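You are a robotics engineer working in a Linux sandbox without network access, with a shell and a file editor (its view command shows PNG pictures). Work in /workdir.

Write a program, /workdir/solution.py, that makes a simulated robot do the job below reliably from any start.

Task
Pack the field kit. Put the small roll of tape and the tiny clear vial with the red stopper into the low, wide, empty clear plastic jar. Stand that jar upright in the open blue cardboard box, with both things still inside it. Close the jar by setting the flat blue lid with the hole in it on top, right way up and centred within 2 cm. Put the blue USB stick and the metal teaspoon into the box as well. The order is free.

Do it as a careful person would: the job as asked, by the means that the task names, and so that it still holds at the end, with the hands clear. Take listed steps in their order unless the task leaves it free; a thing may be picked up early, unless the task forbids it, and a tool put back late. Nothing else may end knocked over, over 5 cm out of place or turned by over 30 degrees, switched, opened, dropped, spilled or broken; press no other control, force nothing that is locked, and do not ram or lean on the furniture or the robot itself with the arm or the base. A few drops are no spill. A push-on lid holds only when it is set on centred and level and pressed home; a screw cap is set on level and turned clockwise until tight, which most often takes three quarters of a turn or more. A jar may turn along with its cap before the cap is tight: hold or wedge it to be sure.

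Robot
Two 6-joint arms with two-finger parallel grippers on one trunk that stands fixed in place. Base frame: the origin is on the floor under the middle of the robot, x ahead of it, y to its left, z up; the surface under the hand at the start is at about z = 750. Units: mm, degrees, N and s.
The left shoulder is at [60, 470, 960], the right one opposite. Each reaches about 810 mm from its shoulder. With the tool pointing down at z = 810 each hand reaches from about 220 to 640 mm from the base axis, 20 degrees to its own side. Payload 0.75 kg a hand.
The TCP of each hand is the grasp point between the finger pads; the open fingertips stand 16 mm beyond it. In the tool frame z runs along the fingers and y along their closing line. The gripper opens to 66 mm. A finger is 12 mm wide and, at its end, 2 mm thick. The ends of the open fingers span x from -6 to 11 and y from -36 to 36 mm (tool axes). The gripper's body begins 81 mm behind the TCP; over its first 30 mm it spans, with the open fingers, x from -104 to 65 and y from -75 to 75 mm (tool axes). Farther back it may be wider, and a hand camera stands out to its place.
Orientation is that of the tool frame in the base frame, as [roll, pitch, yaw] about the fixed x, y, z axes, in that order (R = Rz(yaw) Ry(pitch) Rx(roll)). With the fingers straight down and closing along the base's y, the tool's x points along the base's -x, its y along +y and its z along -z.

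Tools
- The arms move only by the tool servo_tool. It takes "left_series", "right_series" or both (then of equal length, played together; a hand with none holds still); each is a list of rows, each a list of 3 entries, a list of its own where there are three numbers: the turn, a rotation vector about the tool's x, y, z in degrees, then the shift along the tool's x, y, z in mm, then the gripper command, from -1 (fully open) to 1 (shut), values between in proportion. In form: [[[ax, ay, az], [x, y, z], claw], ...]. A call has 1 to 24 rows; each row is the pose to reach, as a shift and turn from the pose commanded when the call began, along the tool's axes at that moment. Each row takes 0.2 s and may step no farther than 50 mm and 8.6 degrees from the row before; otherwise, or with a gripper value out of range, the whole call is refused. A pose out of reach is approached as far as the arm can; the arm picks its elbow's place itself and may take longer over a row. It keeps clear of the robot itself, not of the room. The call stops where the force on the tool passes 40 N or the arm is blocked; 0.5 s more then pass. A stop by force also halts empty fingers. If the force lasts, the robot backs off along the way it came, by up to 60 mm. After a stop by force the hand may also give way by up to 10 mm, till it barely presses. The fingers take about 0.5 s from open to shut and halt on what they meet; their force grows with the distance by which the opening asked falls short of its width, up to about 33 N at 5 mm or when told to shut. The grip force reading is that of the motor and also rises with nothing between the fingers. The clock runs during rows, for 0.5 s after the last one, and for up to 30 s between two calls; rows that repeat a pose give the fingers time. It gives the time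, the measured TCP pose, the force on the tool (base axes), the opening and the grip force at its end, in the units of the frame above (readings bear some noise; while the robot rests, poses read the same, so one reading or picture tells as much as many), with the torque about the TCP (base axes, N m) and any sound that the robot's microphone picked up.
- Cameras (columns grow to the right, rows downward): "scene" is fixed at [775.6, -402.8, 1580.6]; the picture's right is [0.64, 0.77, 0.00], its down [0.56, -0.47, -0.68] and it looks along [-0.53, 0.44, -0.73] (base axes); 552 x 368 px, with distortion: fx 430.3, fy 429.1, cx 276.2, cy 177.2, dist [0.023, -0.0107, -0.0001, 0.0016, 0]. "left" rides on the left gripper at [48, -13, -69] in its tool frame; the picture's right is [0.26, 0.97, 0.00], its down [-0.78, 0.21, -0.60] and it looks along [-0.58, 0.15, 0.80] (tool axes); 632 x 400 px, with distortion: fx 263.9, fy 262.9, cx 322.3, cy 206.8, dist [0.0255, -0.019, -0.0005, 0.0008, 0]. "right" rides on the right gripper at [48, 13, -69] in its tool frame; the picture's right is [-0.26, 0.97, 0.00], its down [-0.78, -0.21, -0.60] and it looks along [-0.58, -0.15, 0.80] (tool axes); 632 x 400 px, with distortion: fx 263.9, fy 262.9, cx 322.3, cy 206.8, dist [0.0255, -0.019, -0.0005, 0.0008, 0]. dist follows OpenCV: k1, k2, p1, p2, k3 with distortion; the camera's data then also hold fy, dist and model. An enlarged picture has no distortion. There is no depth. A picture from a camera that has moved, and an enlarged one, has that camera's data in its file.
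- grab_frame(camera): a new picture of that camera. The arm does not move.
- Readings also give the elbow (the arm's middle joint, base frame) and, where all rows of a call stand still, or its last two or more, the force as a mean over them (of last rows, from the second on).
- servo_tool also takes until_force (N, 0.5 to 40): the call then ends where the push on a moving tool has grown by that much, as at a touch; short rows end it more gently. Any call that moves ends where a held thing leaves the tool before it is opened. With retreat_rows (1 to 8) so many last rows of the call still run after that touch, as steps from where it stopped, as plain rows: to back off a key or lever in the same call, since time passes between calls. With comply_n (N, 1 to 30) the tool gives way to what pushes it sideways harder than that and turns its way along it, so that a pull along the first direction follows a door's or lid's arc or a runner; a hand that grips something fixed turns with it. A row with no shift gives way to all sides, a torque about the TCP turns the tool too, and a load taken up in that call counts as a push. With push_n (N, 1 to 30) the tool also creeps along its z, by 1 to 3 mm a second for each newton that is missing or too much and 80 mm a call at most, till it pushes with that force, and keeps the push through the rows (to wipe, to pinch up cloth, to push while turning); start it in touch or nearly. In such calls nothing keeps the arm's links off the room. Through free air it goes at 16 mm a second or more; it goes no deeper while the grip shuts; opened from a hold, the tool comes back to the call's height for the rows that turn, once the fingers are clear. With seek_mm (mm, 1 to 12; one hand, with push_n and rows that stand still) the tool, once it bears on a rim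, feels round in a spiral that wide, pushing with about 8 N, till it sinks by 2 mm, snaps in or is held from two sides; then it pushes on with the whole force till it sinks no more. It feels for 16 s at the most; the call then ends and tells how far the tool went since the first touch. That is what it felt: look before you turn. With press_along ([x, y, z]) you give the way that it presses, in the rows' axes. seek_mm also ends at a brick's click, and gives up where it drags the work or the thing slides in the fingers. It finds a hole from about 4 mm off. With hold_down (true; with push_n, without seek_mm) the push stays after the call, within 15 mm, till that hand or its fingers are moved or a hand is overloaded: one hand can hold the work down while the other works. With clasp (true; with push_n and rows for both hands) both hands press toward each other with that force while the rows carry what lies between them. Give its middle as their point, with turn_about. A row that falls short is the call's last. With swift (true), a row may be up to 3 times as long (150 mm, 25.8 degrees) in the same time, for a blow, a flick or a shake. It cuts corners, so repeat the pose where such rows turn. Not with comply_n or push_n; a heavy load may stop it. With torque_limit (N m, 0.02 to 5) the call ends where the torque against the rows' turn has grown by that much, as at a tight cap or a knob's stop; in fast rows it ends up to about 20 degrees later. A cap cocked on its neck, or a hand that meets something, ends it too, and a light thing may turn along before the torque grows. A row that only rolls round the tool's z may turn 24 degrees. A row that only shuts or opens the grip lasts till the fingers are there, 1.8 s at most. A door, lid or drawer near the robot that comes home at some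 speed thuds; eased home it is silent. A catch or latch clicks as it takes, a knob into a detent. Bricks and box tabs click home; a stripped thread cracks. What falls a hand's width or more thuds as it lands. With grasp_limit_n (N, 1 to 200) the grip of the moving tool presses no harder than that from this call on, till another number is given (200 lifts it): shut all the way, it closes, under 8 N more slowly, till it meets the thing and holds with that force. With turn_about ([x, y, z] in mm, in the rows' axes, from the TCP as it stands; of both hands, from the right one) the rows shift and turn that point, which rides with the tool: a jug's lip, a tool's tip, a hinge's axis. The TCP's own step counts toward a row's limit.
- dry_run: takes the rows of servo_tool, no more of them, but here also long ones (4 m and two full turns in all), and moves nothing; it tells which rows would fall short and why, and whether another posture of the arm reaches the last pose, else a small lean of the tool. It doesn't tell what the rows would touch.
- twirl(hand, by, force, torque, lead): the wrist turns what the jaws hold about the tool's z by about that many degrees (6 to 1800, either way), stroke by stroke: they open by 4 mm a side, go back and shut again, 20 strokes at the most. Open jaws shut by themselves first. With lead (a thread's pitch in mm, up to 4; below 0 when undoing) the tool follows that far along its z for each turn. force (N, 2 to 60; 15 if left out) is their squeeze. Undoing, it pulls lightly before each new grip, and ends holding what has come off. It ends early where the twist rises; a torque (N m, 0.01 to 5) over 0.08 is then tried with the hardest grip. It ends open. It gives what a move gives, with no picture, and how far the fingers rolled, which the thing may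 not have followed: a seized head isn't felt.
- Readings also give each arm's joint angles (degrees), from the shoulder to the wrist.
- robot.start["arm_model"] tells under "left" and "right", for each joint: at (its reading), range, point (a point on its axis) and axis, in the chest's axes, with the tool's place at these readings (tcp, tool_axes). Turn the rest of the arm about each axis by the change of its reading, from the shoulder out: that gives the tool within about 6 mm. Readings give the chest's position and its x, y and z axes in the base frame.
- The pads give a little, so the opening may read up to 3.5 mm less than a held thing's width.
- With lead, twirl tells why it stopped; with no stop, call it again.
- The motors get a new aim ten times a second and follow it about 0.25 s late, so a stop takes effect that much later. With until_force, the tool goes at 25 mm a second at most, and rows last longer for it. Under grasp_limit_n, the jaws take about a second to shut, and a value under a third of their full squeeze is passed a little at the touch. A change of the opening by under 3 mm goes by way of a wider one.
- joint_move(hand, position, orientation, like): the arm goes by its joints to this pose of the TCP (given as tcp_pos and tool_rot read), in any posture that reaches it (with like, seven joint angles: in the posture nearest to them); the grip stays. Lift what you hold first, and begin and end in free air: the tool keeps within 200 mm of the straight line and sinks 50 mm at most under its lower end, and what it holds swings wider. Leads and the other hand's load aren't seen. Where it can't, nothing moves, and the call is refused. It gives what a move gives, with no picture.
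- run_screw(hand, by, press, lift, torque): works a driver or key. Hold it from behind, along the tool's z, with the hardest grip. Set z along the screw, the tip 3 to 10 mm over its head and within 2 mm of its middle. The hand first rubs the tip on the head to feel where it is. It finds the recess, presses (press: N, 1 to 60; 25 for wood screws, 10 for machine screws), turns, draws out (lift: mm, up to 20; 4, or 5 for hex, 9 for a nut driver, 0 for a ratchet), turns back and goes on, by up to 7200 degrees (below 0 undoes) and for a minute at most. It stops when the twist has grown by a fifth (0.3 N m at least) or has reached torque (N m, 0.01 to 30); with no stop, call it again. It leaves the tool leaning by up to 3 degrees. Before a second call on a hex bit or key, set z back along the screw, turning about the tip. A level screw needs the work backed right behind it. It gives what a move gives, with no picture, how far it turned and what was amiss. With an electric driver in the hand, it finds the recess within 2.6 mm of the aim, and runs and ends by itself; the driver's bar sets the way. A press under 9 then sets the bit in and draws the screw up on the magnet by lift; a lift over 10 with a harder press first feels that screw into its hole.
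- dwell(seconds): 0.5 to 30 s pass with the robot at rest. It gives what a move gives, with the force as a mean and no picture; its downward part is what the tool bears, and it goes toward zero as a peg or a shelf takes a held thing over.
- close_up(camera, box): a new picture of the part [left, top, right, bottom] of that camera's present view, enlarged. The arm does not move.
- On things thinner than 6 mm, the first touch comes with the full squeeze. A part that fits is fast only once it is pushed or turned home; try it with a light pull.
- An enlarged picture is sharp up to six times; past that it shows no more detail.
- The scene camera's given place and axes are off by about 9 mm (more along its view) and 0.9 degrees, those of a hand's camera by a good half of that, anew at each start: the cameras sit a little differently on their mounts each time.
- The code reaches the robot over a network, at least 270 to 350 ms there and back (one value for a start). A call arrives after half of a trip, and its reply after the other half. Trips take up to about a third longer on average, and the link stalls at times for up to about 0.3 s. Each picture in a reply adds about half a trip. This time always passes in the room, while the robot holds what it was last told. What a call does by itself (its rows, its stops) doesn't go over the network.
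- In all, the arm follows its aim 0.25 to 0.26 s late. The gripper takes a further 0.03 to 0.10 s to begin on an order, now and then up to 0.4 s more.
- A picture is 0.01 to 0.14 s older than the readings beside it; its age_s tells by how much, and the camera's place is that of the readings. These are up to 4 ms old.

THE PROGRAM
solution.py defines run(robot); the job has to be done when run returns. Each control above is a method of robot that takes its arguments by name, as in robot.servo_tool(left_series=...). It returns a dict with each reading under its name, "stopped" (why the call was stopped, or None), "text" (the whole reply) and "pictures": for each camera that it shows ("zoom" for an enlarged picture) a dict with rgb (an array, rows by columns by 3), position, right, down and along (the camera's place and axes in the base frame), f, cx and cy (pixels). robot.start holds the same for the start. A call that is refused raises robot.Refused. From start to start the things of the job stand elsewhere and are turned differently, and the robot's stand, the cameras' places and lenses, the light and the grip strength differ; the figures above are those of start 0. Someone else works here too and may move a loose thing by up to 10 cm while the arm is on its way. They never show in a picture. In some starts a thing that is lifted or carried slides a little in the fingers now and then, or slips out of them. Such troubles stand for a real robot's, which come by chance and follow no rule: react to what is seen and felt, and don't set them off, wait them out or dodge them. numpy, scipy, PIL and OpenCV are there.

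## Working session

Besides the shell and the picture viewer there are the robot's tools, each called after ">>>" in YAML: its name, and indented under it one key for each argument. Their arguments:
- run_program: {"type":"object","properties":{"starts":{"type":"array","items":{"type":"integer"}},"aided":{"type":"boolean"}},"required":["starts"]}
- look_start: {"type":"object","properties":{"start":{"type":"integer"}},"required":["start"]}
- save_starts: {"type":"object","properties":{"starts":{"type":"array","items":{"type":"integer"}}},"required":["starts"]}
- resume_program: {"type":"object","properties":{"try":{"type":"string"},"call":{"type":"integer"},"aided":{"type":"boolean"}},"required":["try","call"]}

Start 0 reads:
time_s: 0.0
left_tcp_pos: [327.3, 260.7, 1084.9]
left_tool_rot: [179.6, -0.4, 179.9]
left_force: [0.2, 0.2, -0.4]
left_moment: [0.0, -0.04, 0.01]
left_grip_width: 66.1
left_gripper_force: 0.1
left_joint angles: [38.0, -3.3, 0.0, 89.2, 0.0, 94.8, 37.9]
left_elbow: [93.5, 443.9, 1264.2]
right_tcp_pos: [282.4, -67.0, 1075.9]
right_tool_rot: [-179.4, -0.3, 180.0]
right_force: [0.1, 0.2, 0.9]
right_moment: [-0.05, 0.0, -0.02]
right_grip_width: 66.0
right_gripper_force: 0.0
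right_joint angles: [61.1, 22.3, 0.0, 56.0, 0.0, 102.4, 61.0]
right_elbow: [141.5, -319.1, 1212.1]
chest position: [-0.3, -0.1, 960.1]
chest axes: [[1.0, -0.0002, 0.0], [0.0002, 1.0, 0.0], [0.0, 0.0, 1.0]]
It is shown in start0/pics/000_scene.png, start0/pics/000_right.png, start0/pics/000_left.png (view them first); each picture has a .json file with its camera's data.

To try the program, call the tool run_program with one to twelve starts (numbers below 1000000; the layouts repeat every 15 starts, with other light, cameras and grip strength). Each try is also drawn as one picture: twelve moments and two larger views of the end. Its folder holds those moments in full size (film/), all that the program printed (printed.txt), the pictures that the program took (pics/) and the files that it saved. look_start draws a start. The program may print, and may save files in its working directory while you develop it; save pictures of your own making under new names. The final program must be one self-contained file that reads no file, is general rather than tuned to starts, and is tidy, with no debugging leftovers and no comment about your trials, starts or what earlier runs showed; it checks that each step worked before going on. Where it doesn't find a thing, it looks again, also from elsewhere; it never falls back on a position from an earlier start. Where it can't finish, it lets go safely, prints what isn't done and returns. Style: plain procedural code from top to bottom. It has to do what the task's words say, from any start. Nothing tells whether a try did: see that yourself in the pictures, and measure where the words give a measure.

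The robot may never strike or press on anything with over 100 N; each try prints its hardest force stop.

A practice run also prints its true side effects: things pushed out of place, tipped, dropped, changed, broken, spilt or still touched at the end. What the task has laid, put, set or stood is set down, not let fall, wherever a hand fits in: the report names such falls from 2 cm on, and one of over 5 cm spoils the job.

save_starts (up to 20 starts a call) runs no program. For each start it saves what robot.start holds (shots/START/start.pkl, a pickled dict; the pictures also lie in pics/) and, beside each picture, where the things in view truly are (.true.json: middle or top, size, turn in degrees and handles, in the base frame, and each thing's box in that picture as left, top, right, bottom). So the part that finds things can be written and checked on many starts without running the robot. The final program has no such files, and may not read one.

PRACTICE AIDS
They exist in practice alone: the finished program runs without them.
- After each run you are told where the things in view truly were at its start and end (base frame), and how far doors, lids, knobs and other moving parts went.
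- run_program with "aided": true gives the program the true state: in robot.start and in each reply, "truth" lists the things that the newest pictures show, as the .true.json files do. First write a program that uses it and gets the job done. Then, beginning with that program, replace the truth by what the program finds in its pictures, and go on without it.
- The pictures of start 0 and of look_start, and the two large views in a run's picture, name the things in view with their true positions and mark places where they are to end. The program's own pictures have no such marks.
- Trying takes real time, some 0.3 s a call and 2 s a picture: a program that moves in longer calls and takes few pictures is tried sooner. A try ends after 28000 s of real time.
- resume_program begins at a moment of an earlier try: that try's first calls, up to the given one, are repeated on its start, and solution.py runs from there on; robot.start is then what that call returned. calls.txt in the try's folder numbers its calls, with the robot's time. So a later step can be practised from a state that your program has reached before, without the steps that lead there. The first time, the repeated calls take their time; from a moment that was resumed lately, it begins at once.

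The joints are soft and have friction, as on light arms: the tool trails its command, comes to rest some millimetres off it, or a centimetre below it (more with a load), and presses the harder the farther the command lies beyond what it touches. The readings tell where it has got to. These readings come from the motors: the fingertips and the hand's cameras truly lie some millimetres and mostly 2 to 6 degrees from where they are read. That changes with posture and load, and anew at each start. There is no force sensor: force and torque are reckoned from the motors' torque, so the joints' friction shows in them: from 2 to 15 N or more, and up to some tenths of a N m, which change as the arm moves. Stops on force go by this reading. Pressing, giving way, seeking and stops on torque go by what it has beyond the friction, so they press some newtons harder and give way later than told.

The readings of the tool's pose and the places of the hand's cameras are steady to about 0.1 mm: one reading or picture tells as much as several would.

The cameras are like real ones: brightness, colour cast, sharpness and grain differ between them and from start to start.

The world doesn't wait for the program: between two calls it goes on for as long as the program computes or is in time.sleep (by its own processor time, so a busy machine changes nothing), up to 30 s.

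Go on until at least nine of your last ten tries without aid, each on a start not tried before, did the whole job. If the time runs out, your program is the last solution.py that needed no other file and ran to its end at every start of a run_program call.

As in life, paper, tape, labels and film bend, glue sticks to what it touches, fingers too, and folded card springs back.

```bash
cd /workdir; ls -laR . | head -50; for f in start0/pics/*.json; do echo $f; cat $f; echo; done; nproc; free -g; python3 -c "import cv2, numpy, scipy; print(cv2.__version__, numpy.__version__, scipy.__version__)"; pip list 2>/dev/null
```

```text
.:
total 16
drwxr-xr-x  4 agent agent 4096 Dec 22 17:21 .
drwxr-xr-x 22 root  root  4096 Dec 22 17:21 ..
drwxr-xr-x  2 agent agent 4096 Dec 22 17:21 pics
drwxr-xr-x  3 agent agent 4096 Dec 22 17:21 start0

./pics:
total 8
drwxr-xr-x 2 agent agent 4096 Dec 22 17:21 .
drwxr-xr-x 4 agent agent 4096 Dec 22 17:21 ..

./start0:
total 12
drwxr-xr-x 3 agent agent 4096 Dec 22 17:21 .
drwxr-xr-x 4 agent agent 4096 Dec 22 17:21 ..
drwxr-xr-x 2 agent agent 4096 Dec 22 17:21 pics

./start0/pics:
total 1172
drwxr-xr-x 2 agent agent   4096 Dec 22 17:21 .
drwxr-xr-x 3 agent agent   4096 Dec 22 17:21 ..
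-rw-r--r-- 1 agent agent    274 Jan  1  1970 000_left.json
-rw-r--r-- 1 agent agent 424801 Jan  1  1970 000_left.png
-rw-r--r-- 1 agent agent    276 Jan  1  1970 000_right.json
-rw-r--r-- 1 agent agent 391720 Jan  1  1970 000_right.png
-rw-r--r-- 1 agent agent    271 Jan  1  1970 000_scene.json
-rw-r--r-- 1 agent agent 357147 Jan  1  1970 000_scene.png
start0/pics/000_left.json
{"position": [279.8, 247.8, 1155.1], "right": [-0.2561, 0.9666, 0.0082], "down": [0.7795, 0.2016, 0.5931], "along": [0.5717, 0.1583, -0.8051], "f": 263.9, "cx": 322.3, "cy": 206.8, "fy": 262.9, "dist": [0.0255, -0.019, -0.0005, 0.0008, 0], "model": "radial", "age_s": 0.126}
start0/pics/000_right.json
{"position": [234.7, -53.6, 1145.5], "right": [0.2535, 0.9672, -0.0109], "down": [0.7785, -0.1974, 0.5957], "along": [0.5741, -0.1596, -0.8031], "f": 263.9, "cx": 322.3, "cy": 206.8, "fy": 262.9, "dist": [0.0255, -0.019, -0.0005, 0.0008, 0], "model": "radial", "age_s": 0.135}
start0/pics/000_scene.json
{"position": [775.6, -402.8, 1580.6], "right": [0.6408, 0.7677, 0.0], "down": [0.56, -0.4674, -0.684], "along": [-0.5251, 0.4383, -0.7295], "f": 430.3, "cx": 276.2, "cy": 177.2, "fy": 429.1, "dist": [0.023, -0.0107, -0.0001, 0.0016, 0], "model": "radial", "age_s": 0.119}
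2
               total        used        free      shared  buff/cache   available
Mem:               3           0           3           0           0           3
Swap:              0           0           0
4.12.0 2.3.5 1.16.1
```

View /workdir/start0/pics/000_scene.png

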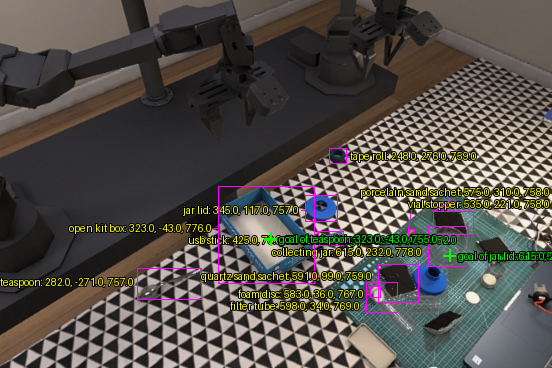

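View /workdir/start0/pics/000_right.png

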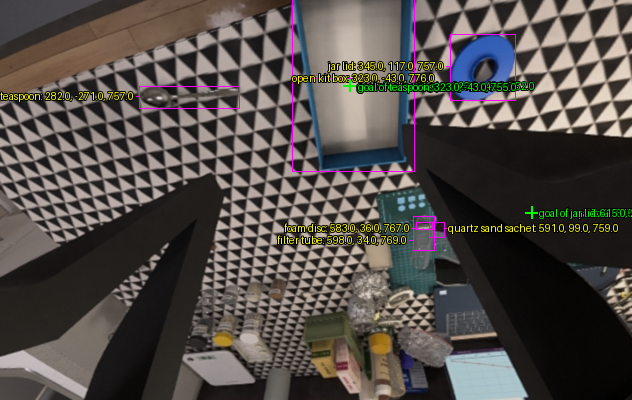

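View /workdir/start0/pics/000_left.png

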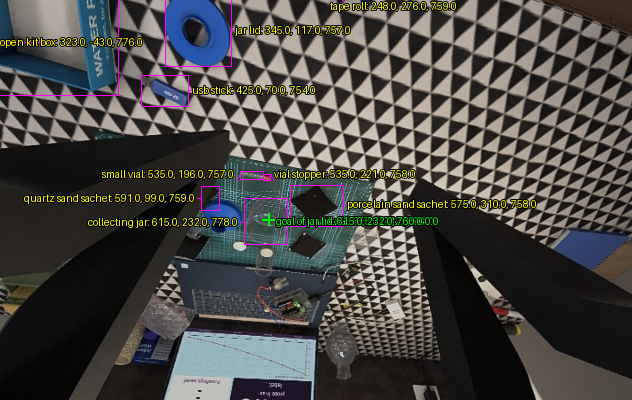

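>>> save_starts:
  starts: [0,1,2,3,4,5,6,7,8,9,10,11,12,13,14]

```text
shots/0: start.pkl, pics/000_scene.true.json, pics/000_right.true.json, pics/000_left.true.json
shots/1: start.pkl, pics/000_scene.true.json, pics/000_right.true.json, pics/000_left.true.json
shots/2: start.pkl, pics/000_scene.true.json, pics/000_right.true.json, pics/000_left.true.json
shots/3: start.pkl, pics/000_scene.true.json, pics/000_right.true.json, pics/000_left.true.json
shots/4: start.pkl, pics/000_scene.true.json, pics/000_right.true.json, pics/000_left.true.json
shots/5: start.pkl, pics/000_scene.true.json, pics/000_right.true.json, pics/000_left.true.json
shots/6: start.pkl, pics/000_scene.true.json, pics/000_right.true.json, pics/000_left.true.json
shots/7: start.pkl, pics/000_scene.true.json, pics/000_right.true.json, pics/000_left.true.json
shots/8: start.pkl, pics/000_scene.true.json, pics/000_right.true.json, pics/000_left.true.json
shots/9: start.pkl, pics/000_scene.true.json, pics/000_right.true.json, pics/000_left.true.json
shots/10: start.pkl, pics/000_scene.true.json, pics/000_right.true.json, pics/000_left.true.json
shots/11: start.pkl, pics/000_scene.true.json, pics/000_right.true.json, pics/000_left.true.json
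shots/12: start.pkl, pics/000_scene.true.json, pics/000_right.true.json, pics/000_left.true.json
shots/13: start.pkl, pics/000_scene.true.json, pics/000_right.true.json, pics/000_left.true.json
shots/14: start.pkl, pics/000_scene.true.json, pics/000_right.true.json, pics/000_left.true.json
```

```bash
cd /workdir; ls shots/0 shots/0/pics; cat shots/0/pics/000_scene.true.json; echo; python3 -c "
import pickle
d=pickle.load(open('shots/0/start.pkl','rb'))
for k,v in d.items():
    if k=='pictures':
        for c,p in v.items(): print(c,{a:(b.shape if hasattr(b,'shape') else b) for a,b in p.items()})
    else: print(k,repr(v))
"
```

```text
shots/0:
pics
start.pkl

shots/0/pics:
000_left.json
000_left.png
000_left.true.json
000_right.json
000_right.png
000_right.true.json
000_scene.json
000_scene.png
000_scene.true.json
{"time_s": 0.0, "things": [{"name": "tape roll", "centre": [248.0, 276.0, 759.0], "size": [43.0, 43.0, 18.0], "yaw": 101.0, "tilt": 0, "foot_top_z": [750.0, 768.0], "box": [329, 148, 346, 163]}, {"name": "collecting jar", "centre": [615.0, 232.0, 778.0], "size": [72.0, 72.0, 50.0], "yaw": -90.0, "tilt": 0, "foot_top_z": [753.0, 803.0], "box": [428, 226, 467, 266]}, {"name": "small vial", "centre": [535.0, 196.0, 757.0], "size": [8.0, 8.0, 42.0], "yaw": 0.0, "tilt": 89, "foot_top_z": [753.0, 762.0]}, {"name": "kit box inside", "top": [323.0, -43.0, 752.0], "size": [188.0, 108.0], "yaw": 174.0}, {"name": "jar lid", "centre": [345.0, 117.0, 757.0], "size": [76.0, 76.0, 15.0], "yaw": -82.0, "tilt": 0, "foot_top_z": [750.0, 765.0], "box": [305, 195, 337, 221]}, {"name": "usb stick", "centre": [425.0, 70.0, 754.0], "size": [58.0, 18.0, 9.0], "yaw": -107.0, "tilt": 0, "foot_top_z": [750.0, 759.0], "box": [318, 231, 343, 245]}, {"name": "open kit box", "centre": [323.0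, -43.0, 776.0], "size": [200.0, 120.0, 52.0], "yaw": 174.0, "tilt": 0, "foot_top_z": [750.0, 802.0], "box": [218, 186, 314, 283]}, {"name": "teaspoon", "centre": [282.0, -271.0, 757.0], "size": [140.0, 29.0, 14.0], "yaw": -101.0, "tilt": 0, "foot_top_z": [750.0, 764.0], "handles": [[285.0, -252.0, 757.0]], "box": [137, 268, 201, 299]}, {"name": "vial stopper", "centre": [535.0, 221.0, 758.0], "size": [9.0, 9.0, 8.0], "yaw": 0.0, "tilt": 90, "foot_top_z": [753.0, 762.0], "box": [408, 229, 414, 234]}, {"name": "porcelain sand sachet", "centre": [575.0, 310.0, 758.0], "corners": [[613.0, 316.0, 756.0], [570.0, 349.0, 756.0], [534.0, 309.0, 757.0], [575.0, 269.0, 756.0]], "top_z": 765.0, "box": [433, 211, 473, 234]}, {"name": "foam disc", "centre": [583.0, 36.0, 767.0], "size": [26.0, 25.0, 4.0], "yaw": 83.0, "tilt": 74, "foot_top_z": [755.0, 780.0], "box": [370, 286, 380, 297]}, {"name": "filter tube", "centre": [598.0, 34.0, 769.0], "size": [33.0, 33.0, 59.0], "yaw": 83.0, "tilt": 90, "foot_top_z": [750.0, 788.0], "box": [366, 282, 397, 312]}, {"name": "quartz sand sachet", "centre": [591.0, 99.0, 759.0], "corners": [[628.0, 101.0, 756.0], [583.0, 137.0, 757.0], [558.0, 85.0, 756.0], [600.0, 58.0, 756.0]], "top_z": 767.0, "box": [378, 264, 418, 302]}]}
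stopped None
text 'time_s: 0.0\nleft_tcp_pos: [327.3, 260.7, 1084.9]\nleft_tool_rot: [179.6, -0.4, 179.9]\nleft_force: [0.2, 0.2, -0.4]\nleft_moment: [0.0, -0.04, 0.01]\nleft_grip_width: 66.1\nleft_gripper_force: 0.1\nleft_joint angles: [38.0, -3.3, 0.0, 89.2, 0.0, 94.8, 37.9]\nleft_elbow: [93.5, 443.9, 1264.2]\nright_tcp_pos: [282.4, -67.0, 1075.9]\nright_tool_rot: [-179.4, -0.3, 180.0]\nright_force: [0.1, 0.2, 0.9]\nright_moment: [-0.05, 0.0, -0.02]\nright_grip_width: 66.0\nright_gripper_force: 0.0\nright_joint angles: [61.1, 22.3, 0.0, 56.0, 0.0, 102.4, 61.0]\nright_elbow: [141.5, -319.1, 1212.1]\nchest position: [-0.3, -0.1, 960.1]\nchest axes: [[1.0, -0.0002, 0.0], [0.0002, 1.0, 0.0], [0.0, 0.0, 1.0]]'
time_s 0.0
left_tcp_pos [327.3, 260.7, 1084.9]
left_tool_rot [179.6, -0.4, 179.9]
left_force [0.2, 0.2, -0.4]
left_moment [0.0, -0.04, 0.01]
left_grip_width 66.1
left_gripper_force 0.1
left_joint angles [38.0, -3.3, 0.0, 89.2, 0.0, 94.8, 37.9]
left_elbow [93.5, 443.9, 1264.2]
right_tcp_pos [282.4, -67.0, 1075.9]
right_tool_rot [-179.4, -0.3, 180.0]
right_force [0.1, 0.2, 0.9]
right_moment [-0.05, 0.0, -0.02]
right_grip_width 66.0
right_gripper_force 0.0
right_joint angles [61.1, 22.3, 0.0, 56.0, 0.0, 102.4, 61.0]
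right_elbow [141.5, -319.1, 1212.1]
chest position [-0.3, -0.1, 960.1]
chest axes [[1.0, -0.0002, 0.0], [0.0002, 1.0, 0.0], [0.0, 0.0, 1.0]]
scene {'position': (3,), 'right': (3,), 'down': (3,), 'along': (3,), 'f': 430.3, 'cx': 276.2, 'cy': 177.2, 'fy': 429.1, 'dist': (5,), 'model': 'radial', 'age_s': 0.119, 'rgb': (368, 552, 3)}
right {'position': (3,), 'right': (3,), 'down': (3,), 'along': (3,), 'f': 263.9, 'cx': 322.3, 'cy': 206.8, 'fy': 262.9, 'dist': (5,), 'model': 'radial', 'age_s': 0.135, 'rgb': (400, 632, 3)}
left {'position': (3,), 'right': (3,), 'down': (3,), 'along': (3,), 'f': 263.9, 'cx': 322.3, 'cy': 206.8, 'fy': 262.9, 'dist': (5,), 'model': 'radial', 'age_s': 0.126, 'rgb': (400, 632, 3)}
arm_model {'left': {'at': [38.03, -3.31, 0.0, 89.16, 0.02, 94.76, 37.9], 'range': [[-175.0, 175.0], [-104.0, 70.0], [0.0, 0.0], [2.0, 178.0], [-175.0, 175.0], [-105.0, 126.0], [-175.0, 175.0]], 'point': [[60.0, 470.0, -48.0], [60.0, 470.0, 0.0], [60.0, 470.0, 0.0], [93.2, 444.0, 302.9], [250.3, 321.2, 317.4], [328.9, 259.7, 324.7], [328.0, 260.4, 219.9]], 'axis': [[0.0, 0.0, -1.0], [0.6161, 0.7877, 0.0], [0.0, 0.0, 0.0], [0.6161, 0.7877, 0.0], [-0.7856, 0.6144, -0.0724], [0.6161, 0.7877, -0.0003], [0.0085, -0.0063, 0.9999]], 'slides': [False, False, False, False, False, False, False], 'tcp': [327.2, 261.0, 124.9], 'tool_axes': [[-1.0, 0.0015, 0.0077], [0.0015, 1.0, 0.0063], [-0.0077, 0.0063, -1.0]]}, 'right': {'at': [61.12, 22.28, 0.0, 56.04, 0.01, 102.36, 61.04], 'range': [[-175.0, 175.0], [-104.0, 70.0], [0.0, 0.0], [2.0, 178.0], [-175.0, 175.0], [-105.0, 126.0], [-175.0, 175.0]], 'point': [[60.0, -470.0, -48.1], [60.0, -470.0, 0.0], [60.0, -470.0, 0.0], [141.5, -322.2, 255.0], [236.2, -150.7, 295.5], [283.5, -64.9, 315.8], [282.8, -66.0, 211.0]], 'axis': [[0.0, 0.0, 1.0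], [-0.8756, 0.483, 0.0], [0.0, 0.0, 0.0], [-0.8756, 0.483, 0.0], [0.473, 0.8575, 0.2025], [-0.8756, 0.483, 0.0002], [-0.0059, -0.0102, -0.9999]], 'slides': [False, False, False, False, False, False, False], 'tcp': [282.4, -67.0, 116.1], 'tool_axes': [[-1.0, -0.0005, 0.0051], [-0.0006, 0.9999, -0.0102], [-0.0051, -0.0102, -0.9999]]}}
```

```bash
cd /workdir; mkdir -p tools view; cat > tools/montage.py <<'EOF'
import sys, cv2, numpy as np
def montage(files, cols, scale=1.0, labels=None):
    ims=[cv2.imread(f) if isinstance(f,str) else f for f in files]
    h=max(i.shape[0] for i in ims); w=max(i.shape[1] for i in ims)
    h=int(h*scale); w=int(w*scale)
    rows=(len(ims)+cols-1)//cols
    M=np.zeros((rows*h,cols*w,3),np.uint8)
    for k,i in enumerate(ims):
        s=min(h/i.shape[0],w/i.shape[1])
        j=cv2.resize(i,None,fx=s,fy=s,interpolation=cv2.INTER_CUBIC if s>1 else cv2.INTER_AREA)[:h,:w].copy()
        lab=labels[k] if labels else (files[k][-28:] if isinstance(files[k],str) else str(k))
        cv2.putText(j,lab,(3,14),0,0.45,(0,0,0),3);cv2.putText(j,lab,(3,14),0,0.45,(0,255,255),1)
        M[(k//cols)*h:(k//cols)*h+j.shape[0],(k%cols)*w:(k%cols)*w+j.shape[1]]=j
    return M
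if __name__=='__main__':
    out=sys.argv[1]; cols=int(sys.argv[2]); scale=float(sys.argv[3])
    cv2.imwrite(out,montage(sys.argv[4:],cols,scale))
EOF
python3 tools/montage.py view/a.png 3 1.0 shots/{0,1,2,3,4,5,6,7,8}/pics/000_scene.png
python3 tools/montage.py view/b.png 3 1.0 shots/{9,10,11,12,13,14}/pics/000_scene.png
python3 - <<'EOF'
import json,pickle
for s in range(15):
    th={}
    for c in ['scene','left','right']:
        for t in json.load(open(f'shots/{s}/pics/000_{c}.true.json'))['things']: th[t['name']]=t
    d=pickle.load(open(f'shots/{s}/start.pkl','rb'))
    print(s, d['left_tcp_pos'],d['right_tcp_pos'],d['pictures']['scene']['position'], d['chest position'])
    for n,t in sorted(th.items()):
        if 'sachet' in n or 'foam' in n or 'inside' in n: continue
        print('    ',n,t.get('centre',t.get('top')),t.get('size'),t.get('yaw'),t.get('tilt'),t.get('foot_top_z'))
EOF
```

```text
0 [327.3, 260.7, 1084.9] [282.4, -67.0, 1075.9] [ 775.6 -402.8 1580.6] [-0.3, -0.1, 960.1]
     collecting jar [615.0, 232.0, 778.0] [72.0, 72.0, 50.0] -90.0 0 [753.0, 803.0]
     filter tube [598.0, 34.0, 769.0] [33.0, 33.0, 59.0] 83.0 90 [750.0, 788.0]
     jar lid [345.0, 117.0, 757.0] [76.0, 76.0, 15.0] -82.0 0 [750.0, 765.0]
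     open kit box [323.0, -43.0, 776.0] [200.0, 120.0, 52.0] 174.0 0 [750.0, 802.0]
     small vial [535.0, 196.0, 757.0] [8.0, 8.0, 42.0] 0.0 89 [753.0, 762.0]
     tape roll [248.0, 276.0, 759.0] [43.0, 43.0, 18.0] 101.0 0 [750.0, 768.0]
     teaspoon [282.0, -271.0, 757.0] [140.0, 29.0, 14.0] -101.0 0 [750.0, 764.0]
     usb stick [425.0, 70.0, 754.0] [58.0, 18.0, 9.0] -107.0 0 [750.0, 759.0]
     vial stopper [535.0, 221.0, 758.0] [9.0, 9.0, 8.0] 0.0 90 [753.0, 762.0]
1 [312.9, 278.9, 1084.4] [290.0, -17.6, 1055.8] [ 912.2 -137.3 1524. ] [-0.1, -0.2, 960.1]
     collecting jar [615.0, 232.0, 778.0] [72.0, 72.0, 50.0] -90.0 0 [753.0, 803.0]
     filter pad [593.0, 34.0, 764.0] [25.0, 25.0, 1.0] 84.0 43 [755.0, 773.0]
     filter tube [598.0, 34.0, 769.0] [33.0, 33.0, 59.0] 83.0 90 [750.0, 788.0]
     jar lid [357.0, 197.0, 757.0] [76.0, 76.0, 15.0] -67.0 0 [750.0, 765.0]
     open kit box [349.0, 42.0, 776.0] [200.0, 120.0, 52.0] -177.0 0 [750.0, 802.0]
     small vial [535.0, 196.0, 757.0] [8.0, 8.0, 42.0] 0.0 89 [753.0, 762.0]
     tape roll [308.0, 304.0, 759.0] [43.0, 43.0, 18.0] 21.0 0 [750.0, 768.0]
     teaspoon [395.0, -204.0, 757.0] [140.0, 29.0, 14.0] -138.0 0 [750.0, 764.0]
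     usb stick [470.0, 233.0, 754.0] [58.0, 18.0, 9.0] -18.0 0 [750.0, 759.0]
     vial stopper [535.0, 221.0, 758.0] [9.0, 9.0, 8.0] 0.0 90 [753.0, 762.0]
2 [337.6, 247.6, 1085.3] [353.7, -12.7, 985.3] [ 916.4  379.9 1482.8] [0.0, 0.0, 959.9]
     collecting jar [565.0, 232.0, 778.0] [72.0, 72.0, 50.0] -90.0 0 [753.0, 803.0]
     enamel dish [600.0, -53.0, 756.0] [47.0, 85.0, 8.0] -90.0 5 [750.0, 762.0]
     filter pad [543.0, 34.0, 764.0] [25.0, 25.0, 1.0] 84.0 43 [755.0, 773.0]
     filter tube [613.0, 85.0, 769.0] [33.0, 33.0, 59.0] -39.0 90 [750.0, 788.0]
     jar lid [311.0, 156.0, 757.0] [76.0, 76.0, 15.0] -130.0 0 [750.0, 765.0]
     open kit box [298.0, -40.0, 776.0] [200.0, 120.0, 52.0] 111.0 0 [750.0, 802.0]
     small vial [485.0, 196.0, 757.0] [8.0, 8.0, 42.0] 0.0 89 [753.0, 762.0]
     tape roll [253.0, 366.0, 759.0] [43.0, 43.0, 18.0] 81.0 0 [750.0, 768.0]
     teaspoon [285.0, -264.0, 757.0] [140.0, 29.0, 14.0] -98.0 0 [750.0, 764.0]
     usb stick [423.0, 148.0, 754.0] [58.0, 18.0, 9.0] 91.0 0 [750.0, 759.0]
     vial stopper [485.0, 221.0, 758.0] [9.0, 9.0, 8.0] 0.0 90 [753.0, 762.0]
3 [346.5, 286.3, 1103.3] [353.6, -14.4, 985.9] [ 658.   692.2 1398.1] [0.0, 0.1, 959.9]
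     collecting jar [615.0, 232.0, 778.0] [72.0, 72.0, 50.0] -90.0 0 [753.0, 803.0]
     enamel dish [650.0, -53.0, 756.0] [47.0, 85.0, 8.0] -90.0 5 [750.0, 762.0]
     filter pad [593.0, 34.0, 764.0] [25.0, 25.0, 1.0] 84.0 43 [755.0, 773.0]
     filter tube [649.0, 27.0, 769.0] [33.0, 33.0, 59.0] 83.0 90 [750.0, 788.0]
     funnel [637.0, 148.0, 772.0] [70.0, 68.0, 39.0] -90.0 180 [753.0, 792.0]
     jar lid [279.0, 107.0, 757.0] [76.0, 76.0, 15.0] -9.0 0 [750.0, 765.0]
     open kit box [408.0, 16.0, 776.0] [200.0, 120.0, 52.0] 87.0 0 [750.0, 802.0]
     small vial [535.0, 196.0, 757.0] [8.0, 8.0, 42.0] 0.0 89 [753.0, 762.0]
     tape roll [257.0, 348.0, 759.0] [43.0, 43.0, 18.0] -74.0 0 [750.0, 768.0]
     teaspoon [298.0, -177.0, 757.0] [140.0, 29.0, 14.0] -31.0 0 [750.0, 764.0]
     usb stick [422.0, 232.0, 754.0] [58.0, 18.0, 9.0] 173.0 0 [750.0, 759.0]
     vial stopper [535.0, 221.0, 758.0] [9.0, 9.0, 8.0] 0.0 90 [753.0, 762.0]
4 [361.6, 308.5, 1014.7] [278.2, -82.4, 1062.2] [ 670.8 -252.6 1583.5] [0.1, -0.0, 959.9]
     collecting jar [565.0, 182.0, 778.0] [72.0, 72.0, 50.0] -90.0 0 [753.0, 803.0]
     cutting mat [609.0, 135.0, 751.0] [450.0, 300.0, 3.0] -90.0 0 [750.0, 753.0]
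     filter tube [548.0, -16.0, 769.0] [33.0, 33.0, 59.0] 83.0 90 [750.0, 788.0]
     funnel [587.0, 98.0, 772.0] [70.0, 68.0, 39.0] -90.0 180 [753.0, 792.0]
     jar lid [297.0, 131.0, 757.0] [76.0, 76.0, 15.0] 49.0 0 [750.0, 765.0]
     open kit box [330.0, -70.0, 776.0] [200.0, 120.0, 52.0] 0.0 0 [750.0, 802.0]
     small bag [600.0, 383.0, 753.0] [50.0, 60.0, 2.0] -94.0 3 [750.0, 756.0]
     small vial [485.0, 146.0, 757.0] [8.0, 8.0, 42.0] 0.0 89 [753.0, 762.0]
     tape roll [281.0, 307.0, 759.0] [43.0, 43.0, 18.0] -116.0 0 [750.0, 768.0]
     teaspoon [368.0, -191.0, 757.0] [140.0, 29.0, 14.0] 175.0 0 [750.0, 764.0]
     usb stick [304.0, 43.0, 754.0] [58.0, 18.0, 9.0] -159.0 0 [750.0, 759.0]
     vial stopper [485.0, 171.0, 758.0] [9.0, 9.0, 8.0] 0.0 90 [753.0, 762.0]
5 [310.4, 171.3, 1069.7] [342.0, -89.6, 986.8] [ 762.  -446.5 1573.3] [-0.0, 0.1, 959.9]
     collecting jar [565.0, 132.0, 778.0] [72.0, 72.0, 50.0] -90.0 0 [753.0, 803.0]
     enamel dish [601.0, -153.0, 756.0] [47.0, 85.0, 8.0] -90.0 5 [750.0, 762.0]
     filter pad [543.0, -65.0, 764.0] [25.0, 25.0, 1.0] 84.0 43 [755.0, 773.0]
     filter tube [613.0, -14.0, 769.0] [33.0, 33.0, 59.0] -39.0 90 [750.0, 788.0]
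     funnel [587.0, 48.0, 772.0] [70.0, 68.0, 39.0] -90.0 180 [753.0, 792.0]
     jar lid [262.0, 43.0, 757.0] [76.0, 76.0, 15.0] -126.0 0 [750.0, 765.0]
     open kit box [325.0, -168.0, 776.0] [200.0, 120.0, 52.0] -91.0 0 [750.0, 802.0]
     tape roll [303.0, 262.0, 759.0] [43.0, 43.0, 18.0] 63.0 0 [750.0, 768.0]
     teaspoon [285.0, -360.0, 757.0] [140.0, 29.0, 14.0] -95.0 0 [750.0, 764.0]
     usb stick [403.0, 123.0, 754.0] [58.0, 18.0, 9.0] -29.0 0 [750.0, 759.0]
     vial stopper [485.0, 121.0, 758.0] [9.0, 9.0, 8.0] 0.0 90 [753.0, 762.0]
6 [187.8, 470.0, 913.3] [187.9, -469.8, 912.4] [ 819.5 -189.2 1649.9] [0.0, 0.1, 960.1]
     collecting jar [565.0, 132.0, 778.0] [72.0, 72.0, 50.0] -90.0 0 [753.0, 803.0]
     jar lid [264.0, 108.0, 757.0] [76.0, 76.0, 15.0] -141.0 0 [750.0, 765.0]
     open kit box [277.0, -144.0, 776.0] [200.0, 120.0, 52.0] -2.0 0 [750.0, 802.0]
     sponge [505.0, -720.0, 766.0] None None None None
     tape roll [234.0, 261.0, 759.0] [43.0, 43.0, 18.0] -41.0 0 [750.0, 768.0]
     teaspoon [207.0, -314.0, 757.0] [140.0, 29.0, 14.0] -66.0 0 [750.0, 764.0]
     usb stick [424.0, -42.0, 754.0] [58.0, 18.0, 9.0] 79.0 0 [750.0, 759.0]
7 [331.6, 256.0, 1118.6] [284.9, -54.1, 1071.1] [ 971.7 -478.7 1807. ] [-0.0, -0.1, 960.0]
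     collecting jar [565.0, 182.0, 778.0] [72.0, 72.0, 50.0] -90.0 0 [753.0, 803.0]
     filter pad [543.0, -16.0, 764.0] [25.0, 25.0, 1.0] 84.0 43 [755.0, 773.0]
     filter tube [599.0, -23.0, 769.0] [33.0, 33.0, 59.0] 83.0 90 [750.0, 788.0]
     jar lid [333.0, 92.0, 757.0] [76.0, 76.0, 15.0] -17.0 0 [750.0, 765.0]
     lamp head [605.0, 380.0, 1303.0] None None None None
     open kit box [341.0, -72.0, 776.0] [200.0, 120.0, 52.0] -163.0 0 [750.0, 802.0]
     tape roll [277.0, 331.0, 759.0] [43.0, 43.0, 18.0] -70.0 0 [750.0, 768.0]
     teaspoon [319.0, -220.0, 757.0] [140.0, 29.0, 14.0] -155.0 0 [750.0, 764.0]
     usb stick [393.0, 181.0, 754.0] [58.0, 18.0, 9.0] 21.0 0 [750.0, 759.0]
     vial stopper [485.0, 171.0, 758.0] [9.0, 9.0, 8.0] 0.0 90 [753.0, 762.0]
8 [326.6, 137.4, 1034.6] [341.3, -92.6, 987.6] [ 988.9  233.8 1399.6] [-0.1, 0.1, 960.0]
     collecting jar [615.0, 132.0, 778.0] [72.0, 72.0, 50.0] -90.0 0 [753.0, 803.0]
     enamel dish [651.0, -153.0, 756.0] [47.0, 85.0, 8.0] -90.0 5 [750.0, 762.0]
     filter pad [593.0, -65.0, 764.0] [25.0, 25.0, 1.0] 84.0 43 [755.0, 773.0]
     filter tube [649.0, -72.0, 769.0] [33.0, 33.0, 59.0] 83.0 90 [750.0, 788.0]
     jar lid [266.0, 40.0, 757.0] [76.0, 76.0, 15.0] -22.0 0 [750.0, 765.0]
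     open kit box [401.0, -88.0, 776.0] [200.0, 120.0, 52.0] 2.0 0 [750.0, 802.0]
     small vial [535.0, 96.0, 757.0] [8.0, 8.0, 42.0] 0.0 89 [753.0, 762.0]
     tape roll [420.0, 253.0, 759.0] [43.0, 43.0, 18.0] 133.0 0 [750.0, 768.0]
     teaspoon [427.0, -276.0, 757.0] [140.0, 29.0, 14.0] 126.0 0 [750.0, 764.0]
     usb stick [466.0, 68.0, 754.0] [58.0, 18.0, 9.0] 92.0 0 [750.0, 759.0]
     vial stopper [535.0, 121.0, 758.0] [9.0, 9.0, 8.0] 0.0 90 [753.0, 762.0]
9 [307.8, 176.8, 1084.4] [345.9, -73.3, 1036.7] [1019.3  189.2 1443.7] [0.1, 0.1, 960.0]
     collecting jar [565.0, 182.0, 778.0] [72.0, 72.0, 50.0] -90.0 0 [753.0, 803.0]
     enamel dish [600.0, -103.0, 756.0] [47.0, 85.0, 8.0] -90.0 5 [750.0, 762.0]
     filter pad [543.0, -16.0, 764.0] [25.0, 25.0, 1.0] 84.0 43 [755.0, 773.0]
     filter tube [613.0, 35.0, 769.0] [33.0, 33.0, 59.0] -39.0 90 [750.0, 788.0]
     jar lid [367.0, 106.0, 757.0] [76.0, 76.0, 15.0] 129.0 0 [750.0, 765.0]
     open kit box [315.0, -61.0, 776.0] [200.0, 120.0, 52.0] -8.0 0 [750.0, 802.0]
     small vial [485.0, 146.0, 757.0] [8.0, 8.0, 42.0] 0.0 89 [753.0, 762.0]
     tape roll [263.0, 331.0, 759.0] [43.0, 43.0, 18.0] 179.0 0 [750.0, 768.0]
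     teaspoon [252.0, -300.0, 757.0] [140.0, 29.0, 14.0] -26.0 0 [750.0, 764.0]
     usb stick [368.0, 206.0, 754.0] [58.0, 18.0, 9.0] 103.0 0 [750.0, 759.0]
     vial stopper [485.0, 171.0, 758.0] [9.0, 9.0, 8.0] 0.0 90 [753.0, 762.0]
10 [301.5, 185.9, 1084.3] [337.5, -105.4, 987.6] [ 849.3   85.9 1527.3] [-0.0, 0.1, 960.1]
     collecting jar [565.0, 182.0, 778.0] [72.0, 72.0, 50.0] -90.0 0 [753.0, 803.0]
     enamel dish [600.0, -103.0, 756.0] [47.0, 85.0, 8.0] -90.0 5 [750.0, 762.0]
     filter pad [543.0, -16.0, 764.0] [25.0, 25.0, 1.0] 84.0 43 [755.0, 773.0]
     filter tube [613.0, 35.0, 769.0] [33.0, 33.0, 59.0] -39.0 90 [750.0, 788.0]
     jar lid [228.0, 75.0, 757.0] [76.0, 76.0, 15.0] -111.0 0 [750.0, 765.0]
     open kit box [325.0, -74.0, 776.0] [200.0, 120.0, 52.0] 11.0 0 [750.0, 802.0]
     small vial [485.0, 146.0, 757.0] [8.0, 8.0, 42.0] 0.0 89 [753.0, 762.0]
     tape roll [392.0, 132.0, 759.0] [43.0, 43.0, 18.0] 151.0 0 [750.0, 768.0]
     teaspoon [308.0, -220.0, 757.0] [140.0, 29.0, 14.0] -26.0 0 [750.0, 764.0]
     usb stick [376.0, 54.0, 754.0] [58.0, 18.0, 9.0] -180.0 0 [750.0, 759.0]
     vial stopper [485.0, 171.0, 758.0] [9.0, 9.0, 8.0] 0.0 90 [753.0, 762.0]
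11 [367.4, 309.8, 1009.3] [354.0, -7.7, 985.1] [ 773.4 -505.3 1437.3] [-0.1, -0.0, 960.1]
     collecting jar [615.0, 232.0, 778.0] [72.0, 72.0, 50.0] -90.0 0 [753.0, 803.0]
     enamel dish [650.0, -53.0, 756.0] [47.0, 85.0, 8.0] -90.0 5 [750.0, 762.0]
     filter pad [593.0, 34.0, 764.0] [25.0, 25.0, 1.0] 84.0 43 [755.0, 773.0]
     filter tube [649.0, 27.0, 769.0] [33.0, 33.0, 59.0] 83.0 90 [750.0, 788.0]
     jar lid [372.0, 141.0, 757.0] [76.0, 76.0, 15.0] -178.0 0 [750.0, 765.0]
     open kit box [372.0, 11.0, 776.0] [200.0, 120.0, 52.0] 0.0 0 [750.0, 802.0]
     small vial [535.0, 196.0, 757.0] [8.0, 8.0, 42.0] 0.0 89 [753.0, 762.0]
     tape roll [456.0, 413.0, 759.0] [43.0, 43.0, 18.0] 103.0 0 [750.0, 768.0]
     teaspoon [397.0, -175.0, 757.0] [140.0, 29.0, 14.0] -85.0 0 [750.0, 764.0]
     usb stick [480.0, 234.0, 754.0] [58.0, 18.0, 9.0] -44.0 0 [750.0, 759.0]
     vial stopper [535.0, 221.0, 758.0] [9.0, 9.0, 8.0] 0.0 90 [753.0, 762.0]
12 [363.1, 208.7, 1055.0] [274.0, -95.8, 1064.8] [ 714.1 -357.8 1540.4] [0.0, 0.1, 960.2]
     collecting jar [565.0, 182.0, 778.0] [72.0, 72.0, 50.0] -90.0 0 [753.0, 803.0]
     cutting mat [609.0, 135.0, 751.0] [450.0, 300.0, 3.0] -90.0 0 [750.0, 753.0]
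     filter tube [548.0, -16.0, 769.0] [33.0, 33.0, 59.0] 83.0 90 [750.0, 788.0]
     funnel [587.0, 98.0, 772.0] [70.0, 68.0, 39.0] -90.0 180 [753.0, 792.0]
     jar lid [295.0, 142.0, 757.0] [76.0, 76.0, 15.0] 158.0 0 [750.0, 765.0]
     lamp head [605.0, 380.0, 1303.0] None None None None
     open kit box [323.0, -129.0, 776.0] [200.0, 120.0, 52.0] 171.0 0 [750.0, 802.0]
     small vial [485.0, 146.0, 757.0] [8.0, 8.0, 42.0] 0.0 89 [753.0, 762.0]
     tape roll [240.0, 244.0, 759.0] [43.0, 43.0, 18.0] 152.0 0 [750.0, 768.0]
     teaspoon [408.0, -259.0, 757.0] [140.0, 29.0, 14.0] 11.0 0 [750.0, 764.0]
     usb stick [399.0, 128.0, 754.0] [58.0, 18.0, 9.0] 141.0 0 [750.0, 759.0]
     vial stopper [485.0, 171.0, 758.0] [9.0, 9.0, 8.0] 0.0 90 [753.0, 762.0]
13 [345.9, 235.6, 1063.5] [340.0, -98.7, 1021.1] [ 814.6  402.1 1415.5] [-0.1, 0.1, 960.1]
     collecting jar [565.0, 182.0, 778.0] [72.0, 72.0, 50.0] -90.0 0 [753.0, 803.0]
     enamel dish [600.0, -103.0, 756.0] [47.0, 85.0, 8.0] -90.0 5 [750.0, 762.0]
     filter pad [543.0, -16.0, 764.0] [25.0, 25.0, 1.0] 84.0 43 [755.0, 773.0]
     filter tube [599.0, -23.0, 769.0] [33.0, 33.0, 59.0] 83.0 90 [750.0, 788.0]
     jar lid [271.0, 107.0, 757.0] [76.0, 76.0, 15.0] -148.0 0 [750.0, 765.0]
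     open kit box [326.0, -56.0, 776.0] [200.0, 120.0, 52.0] 167.0 0 [750.0, 802.0]
     small vial [485.0, 146.0, 757.0] [8.0, 8.0, 42.0] 0.0 89 [753.0, 762.0]
     tape roll [358.0, 114.0, 759.0] [43.0, 43.0, 18.0] 90.0 0 [750.0, 768.0]
     teaspoon [341.0, -252.0, 757.0] [140.0, 29.0, 14.0] 157.0 0 [750.0, 764.0]
     usb stick [396.0, 183.0, 754.0] [58.0, 18.0, 9.0] -152.0 0 [750.0, 759.0]
     vial stopper [485.0, 171.0, 758.0] [9.0, 9.0, 8.0] 0.0 90 [753.0, 762.0]
14 [370.4, 287.6, 1100.7] [337.5, -105.3, 987.3] [ 871.7  446.1 1372.9] [0.1, -0.0, 960.0]
     collecting jar [565.0, 182.0, 778.0] [72.0, 72.0, 50.0] -90.0 0 [753.0, 803.0]
     enamel dish [600.0, -103.0, 756.0] [47.0, 85.0, 8.0] -90.0 5 [750.0, 762.0]
     filter pad [543.0, -16.0, 764.0] [25.0, 25.0, 1.0] 84.0 43 [755.0, 773.0]
     filter tube [599.0, -23.0, 769.0] [33.0, 33.0, 59.0] 83.0 90 [750.0, 788.0]
     jar lid [254.0, 134.0, 757.0] [76.0, 76.0, 15.0] -120.0 0 [750.0, 765.0]
     lamp head [605.0, 380.0, 1303.0] None None None None
     open kit box [330.0, -70.0, 776.0] [200.0, 120.0, 52.0] 0.0 0 [750.0, 802.0]
     small vial [485.0, 146.0, 757.0] [8.0, 8.0, 42.0] 0.0 89 [753.0, 762.0]
     tape roll [276.0, 250.0, 759.0] [43.0, 43.0, 18.0] -7.0 0 [750.0, 768.0]
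     teaspoon [260.0, -322.0, 757.0] [140.0, 29.0, 14.0] 41.0 0 [750.0, 764.0]
     usb stick [349.0, 182.0, 754.0] [58.0, 18.0, 9.0] 114.0 0 [750.0, 759.0]
```

View /workdir/view/a.png

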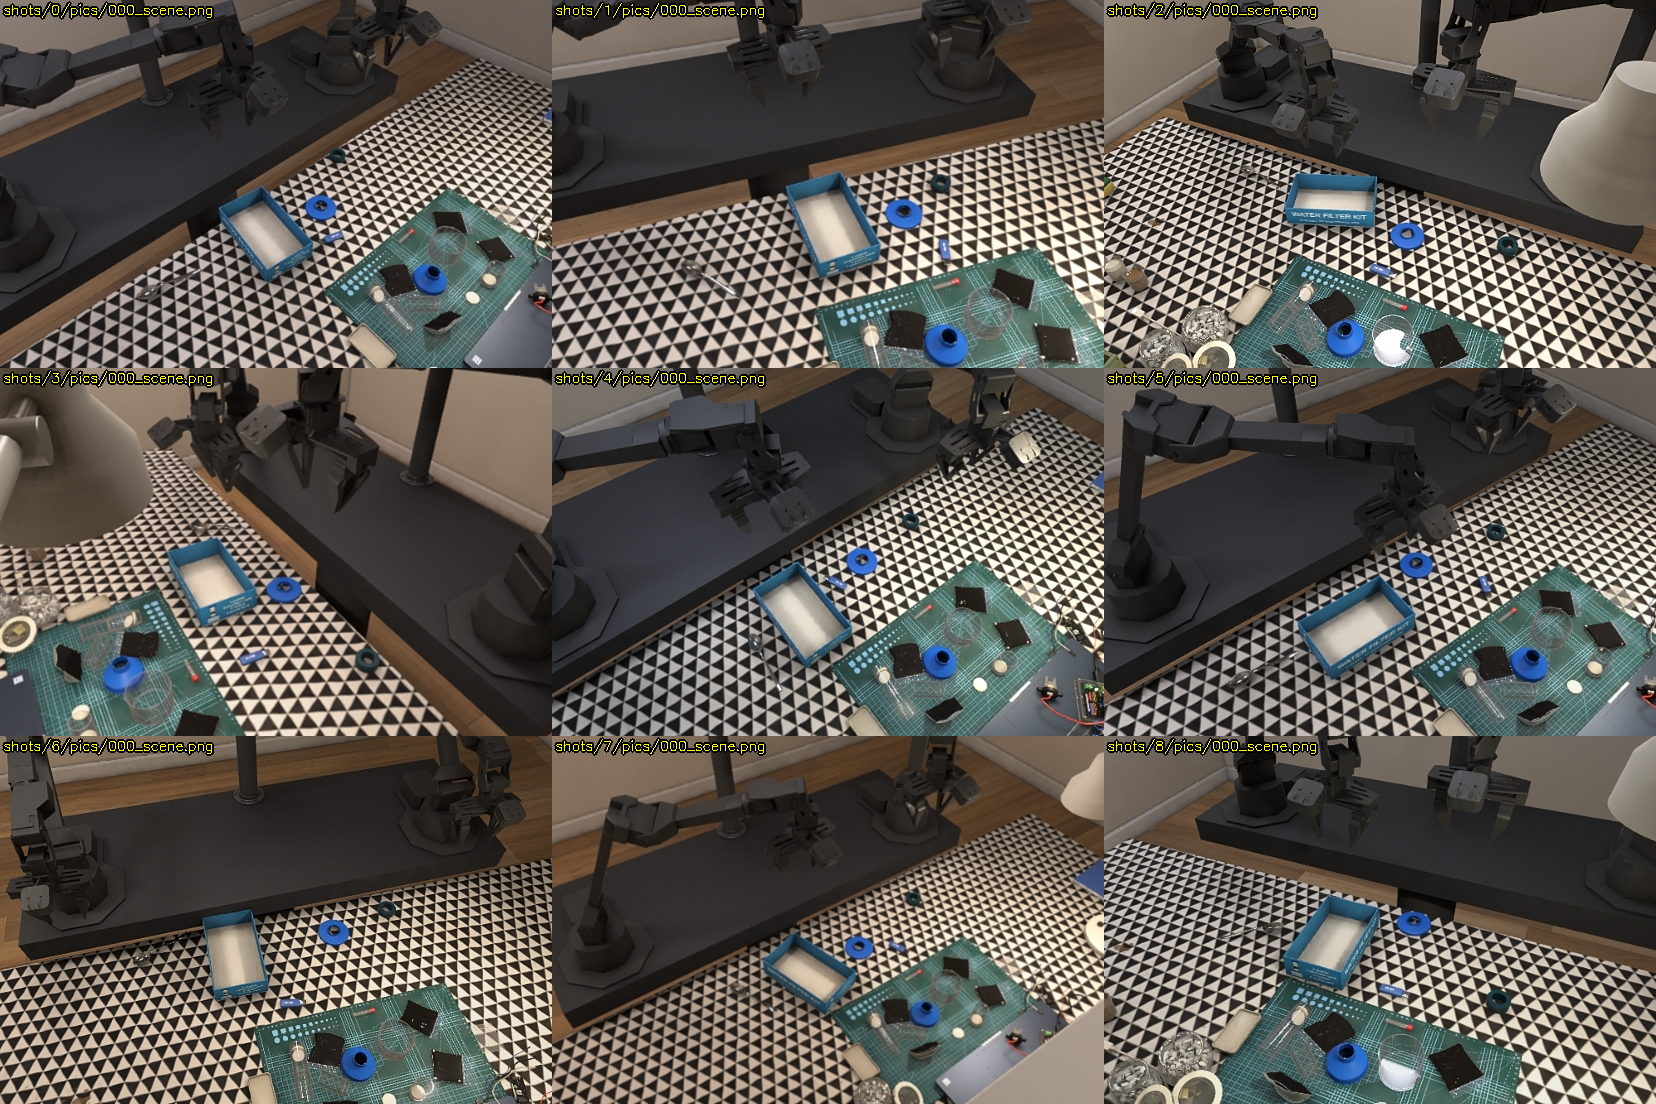

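View /workdir/view/b.png

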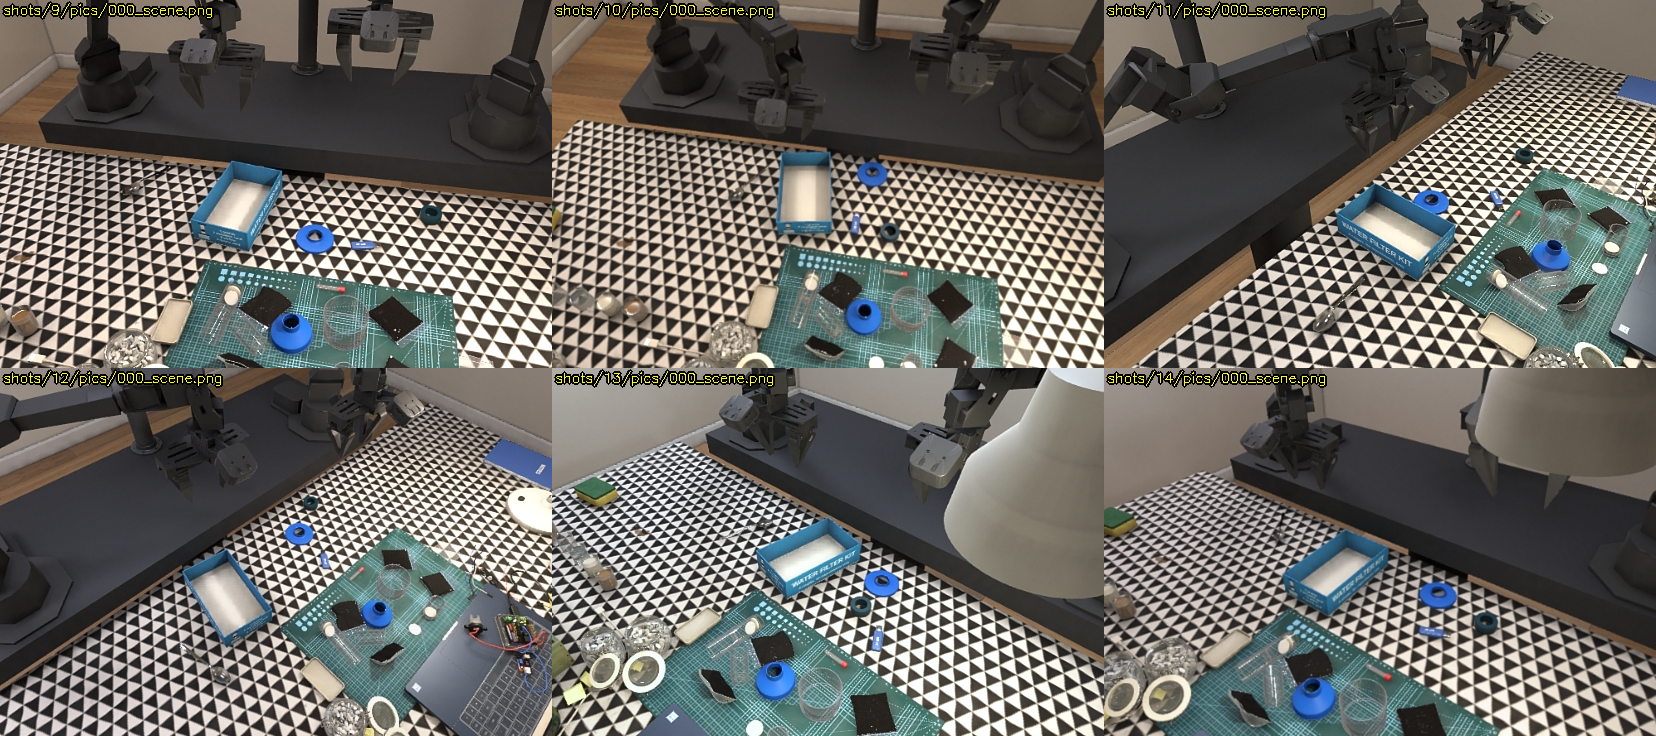

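```bash
cd /workdir; python3 tools/montage.py view/c.png 3 0.9 shots/{2,4,6}/pics/000_left.png shots/{2,4,6}/pics/000_right.png; cat shots/2/pics/000_left.json; echo; cat shots/6/pics/000_left.json; echo; cat shots/6/pics/000_scene.json;  python3 -c "
import pickle
d=pickle.load(open('shots/6/start.pkl','rb'));print(d['text'])"
```

```text
{"position": [290.1, 234.4, 1155.5], "right": [-0.2543, 0.9671, 0.0082], "down": [0.7801, 0.2001, 0.5928], "along": [0.5716, 0.1571, -0.8053], "f": 263.9, "cx": 322.3, "cy": 206.8, "fy": 262.9, "dist": [0.0255, -0.019, -0.0005, 0.0008, 0], "model": "radial", "age_s": 0.037}
{"position": [128.0, 457.2, 973.4], "right": [-0.2521, 0.9665, -0.0486], "down": [0.6549, 0.2073, 0.7268], "along": [0.7124, 0.1514, -0.6852], "f": 263.9, "cx": 322.3, "cy": 206.8, "fy": 262.9, "dist": [0.0255, -0.019, -0.0005, 0.0008, 0], "model": "radial", "age_s": 0.03}
{"position": [819.5, -189.2, 1649.9], "right": [0.2397, 0.9709, 0.0], "down": [0.7754, -0.1914, -0.6018], "along": [-0.5843, 0.1442, -0.7987], "f": 443.9, "cx": 276.2, "cy": 177.2, "fy": 442.6, "dist": [0.023, -0.0107, -0.0001, 0.0016, 0], "model": "radial", "age_s": 0.035}time_s: 0.0
left_tcp_pos: [187.8, 470.0, 913.3]
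left_tool_rot: [-179.9, 10.4, -179.9]
left_force: [-0.5, -0.4, 0.8]
left_moment: [0.01, 0.1, -0.02]
left_grip_width: 65.9
left_gripper_force: 0.0
left_joint angles: [-0.1, -51.1, 0.0, 157.6, 0.1, 63.1, -0.1]
left_elbow: [-139.2, 469.5, 1195.0]
right_tcp_pos: [187.9, -469.8, 912.4]
right_tool_rot: [179.9, 10.5, -180.0]
right_force: [0.2, -0.1, 0.4]
right_moment: [-0.01, 0.06, 0.0]
right_grip_width: 66.1
right_gripper_force: 0.1
right_joint angles: [-0.1, -51.1, 0.0, 157.7, 0.1, 62.9, -0.2]
right_elbow: [-136.1, -472.8, 1197.2]
chest position: [0.0, 0.1, 960.1]
chest axes: [[1.0, 0.0, 0.0], [0.0, 1.0, 0.0], [0.0, 0.0, 1.0]]
```

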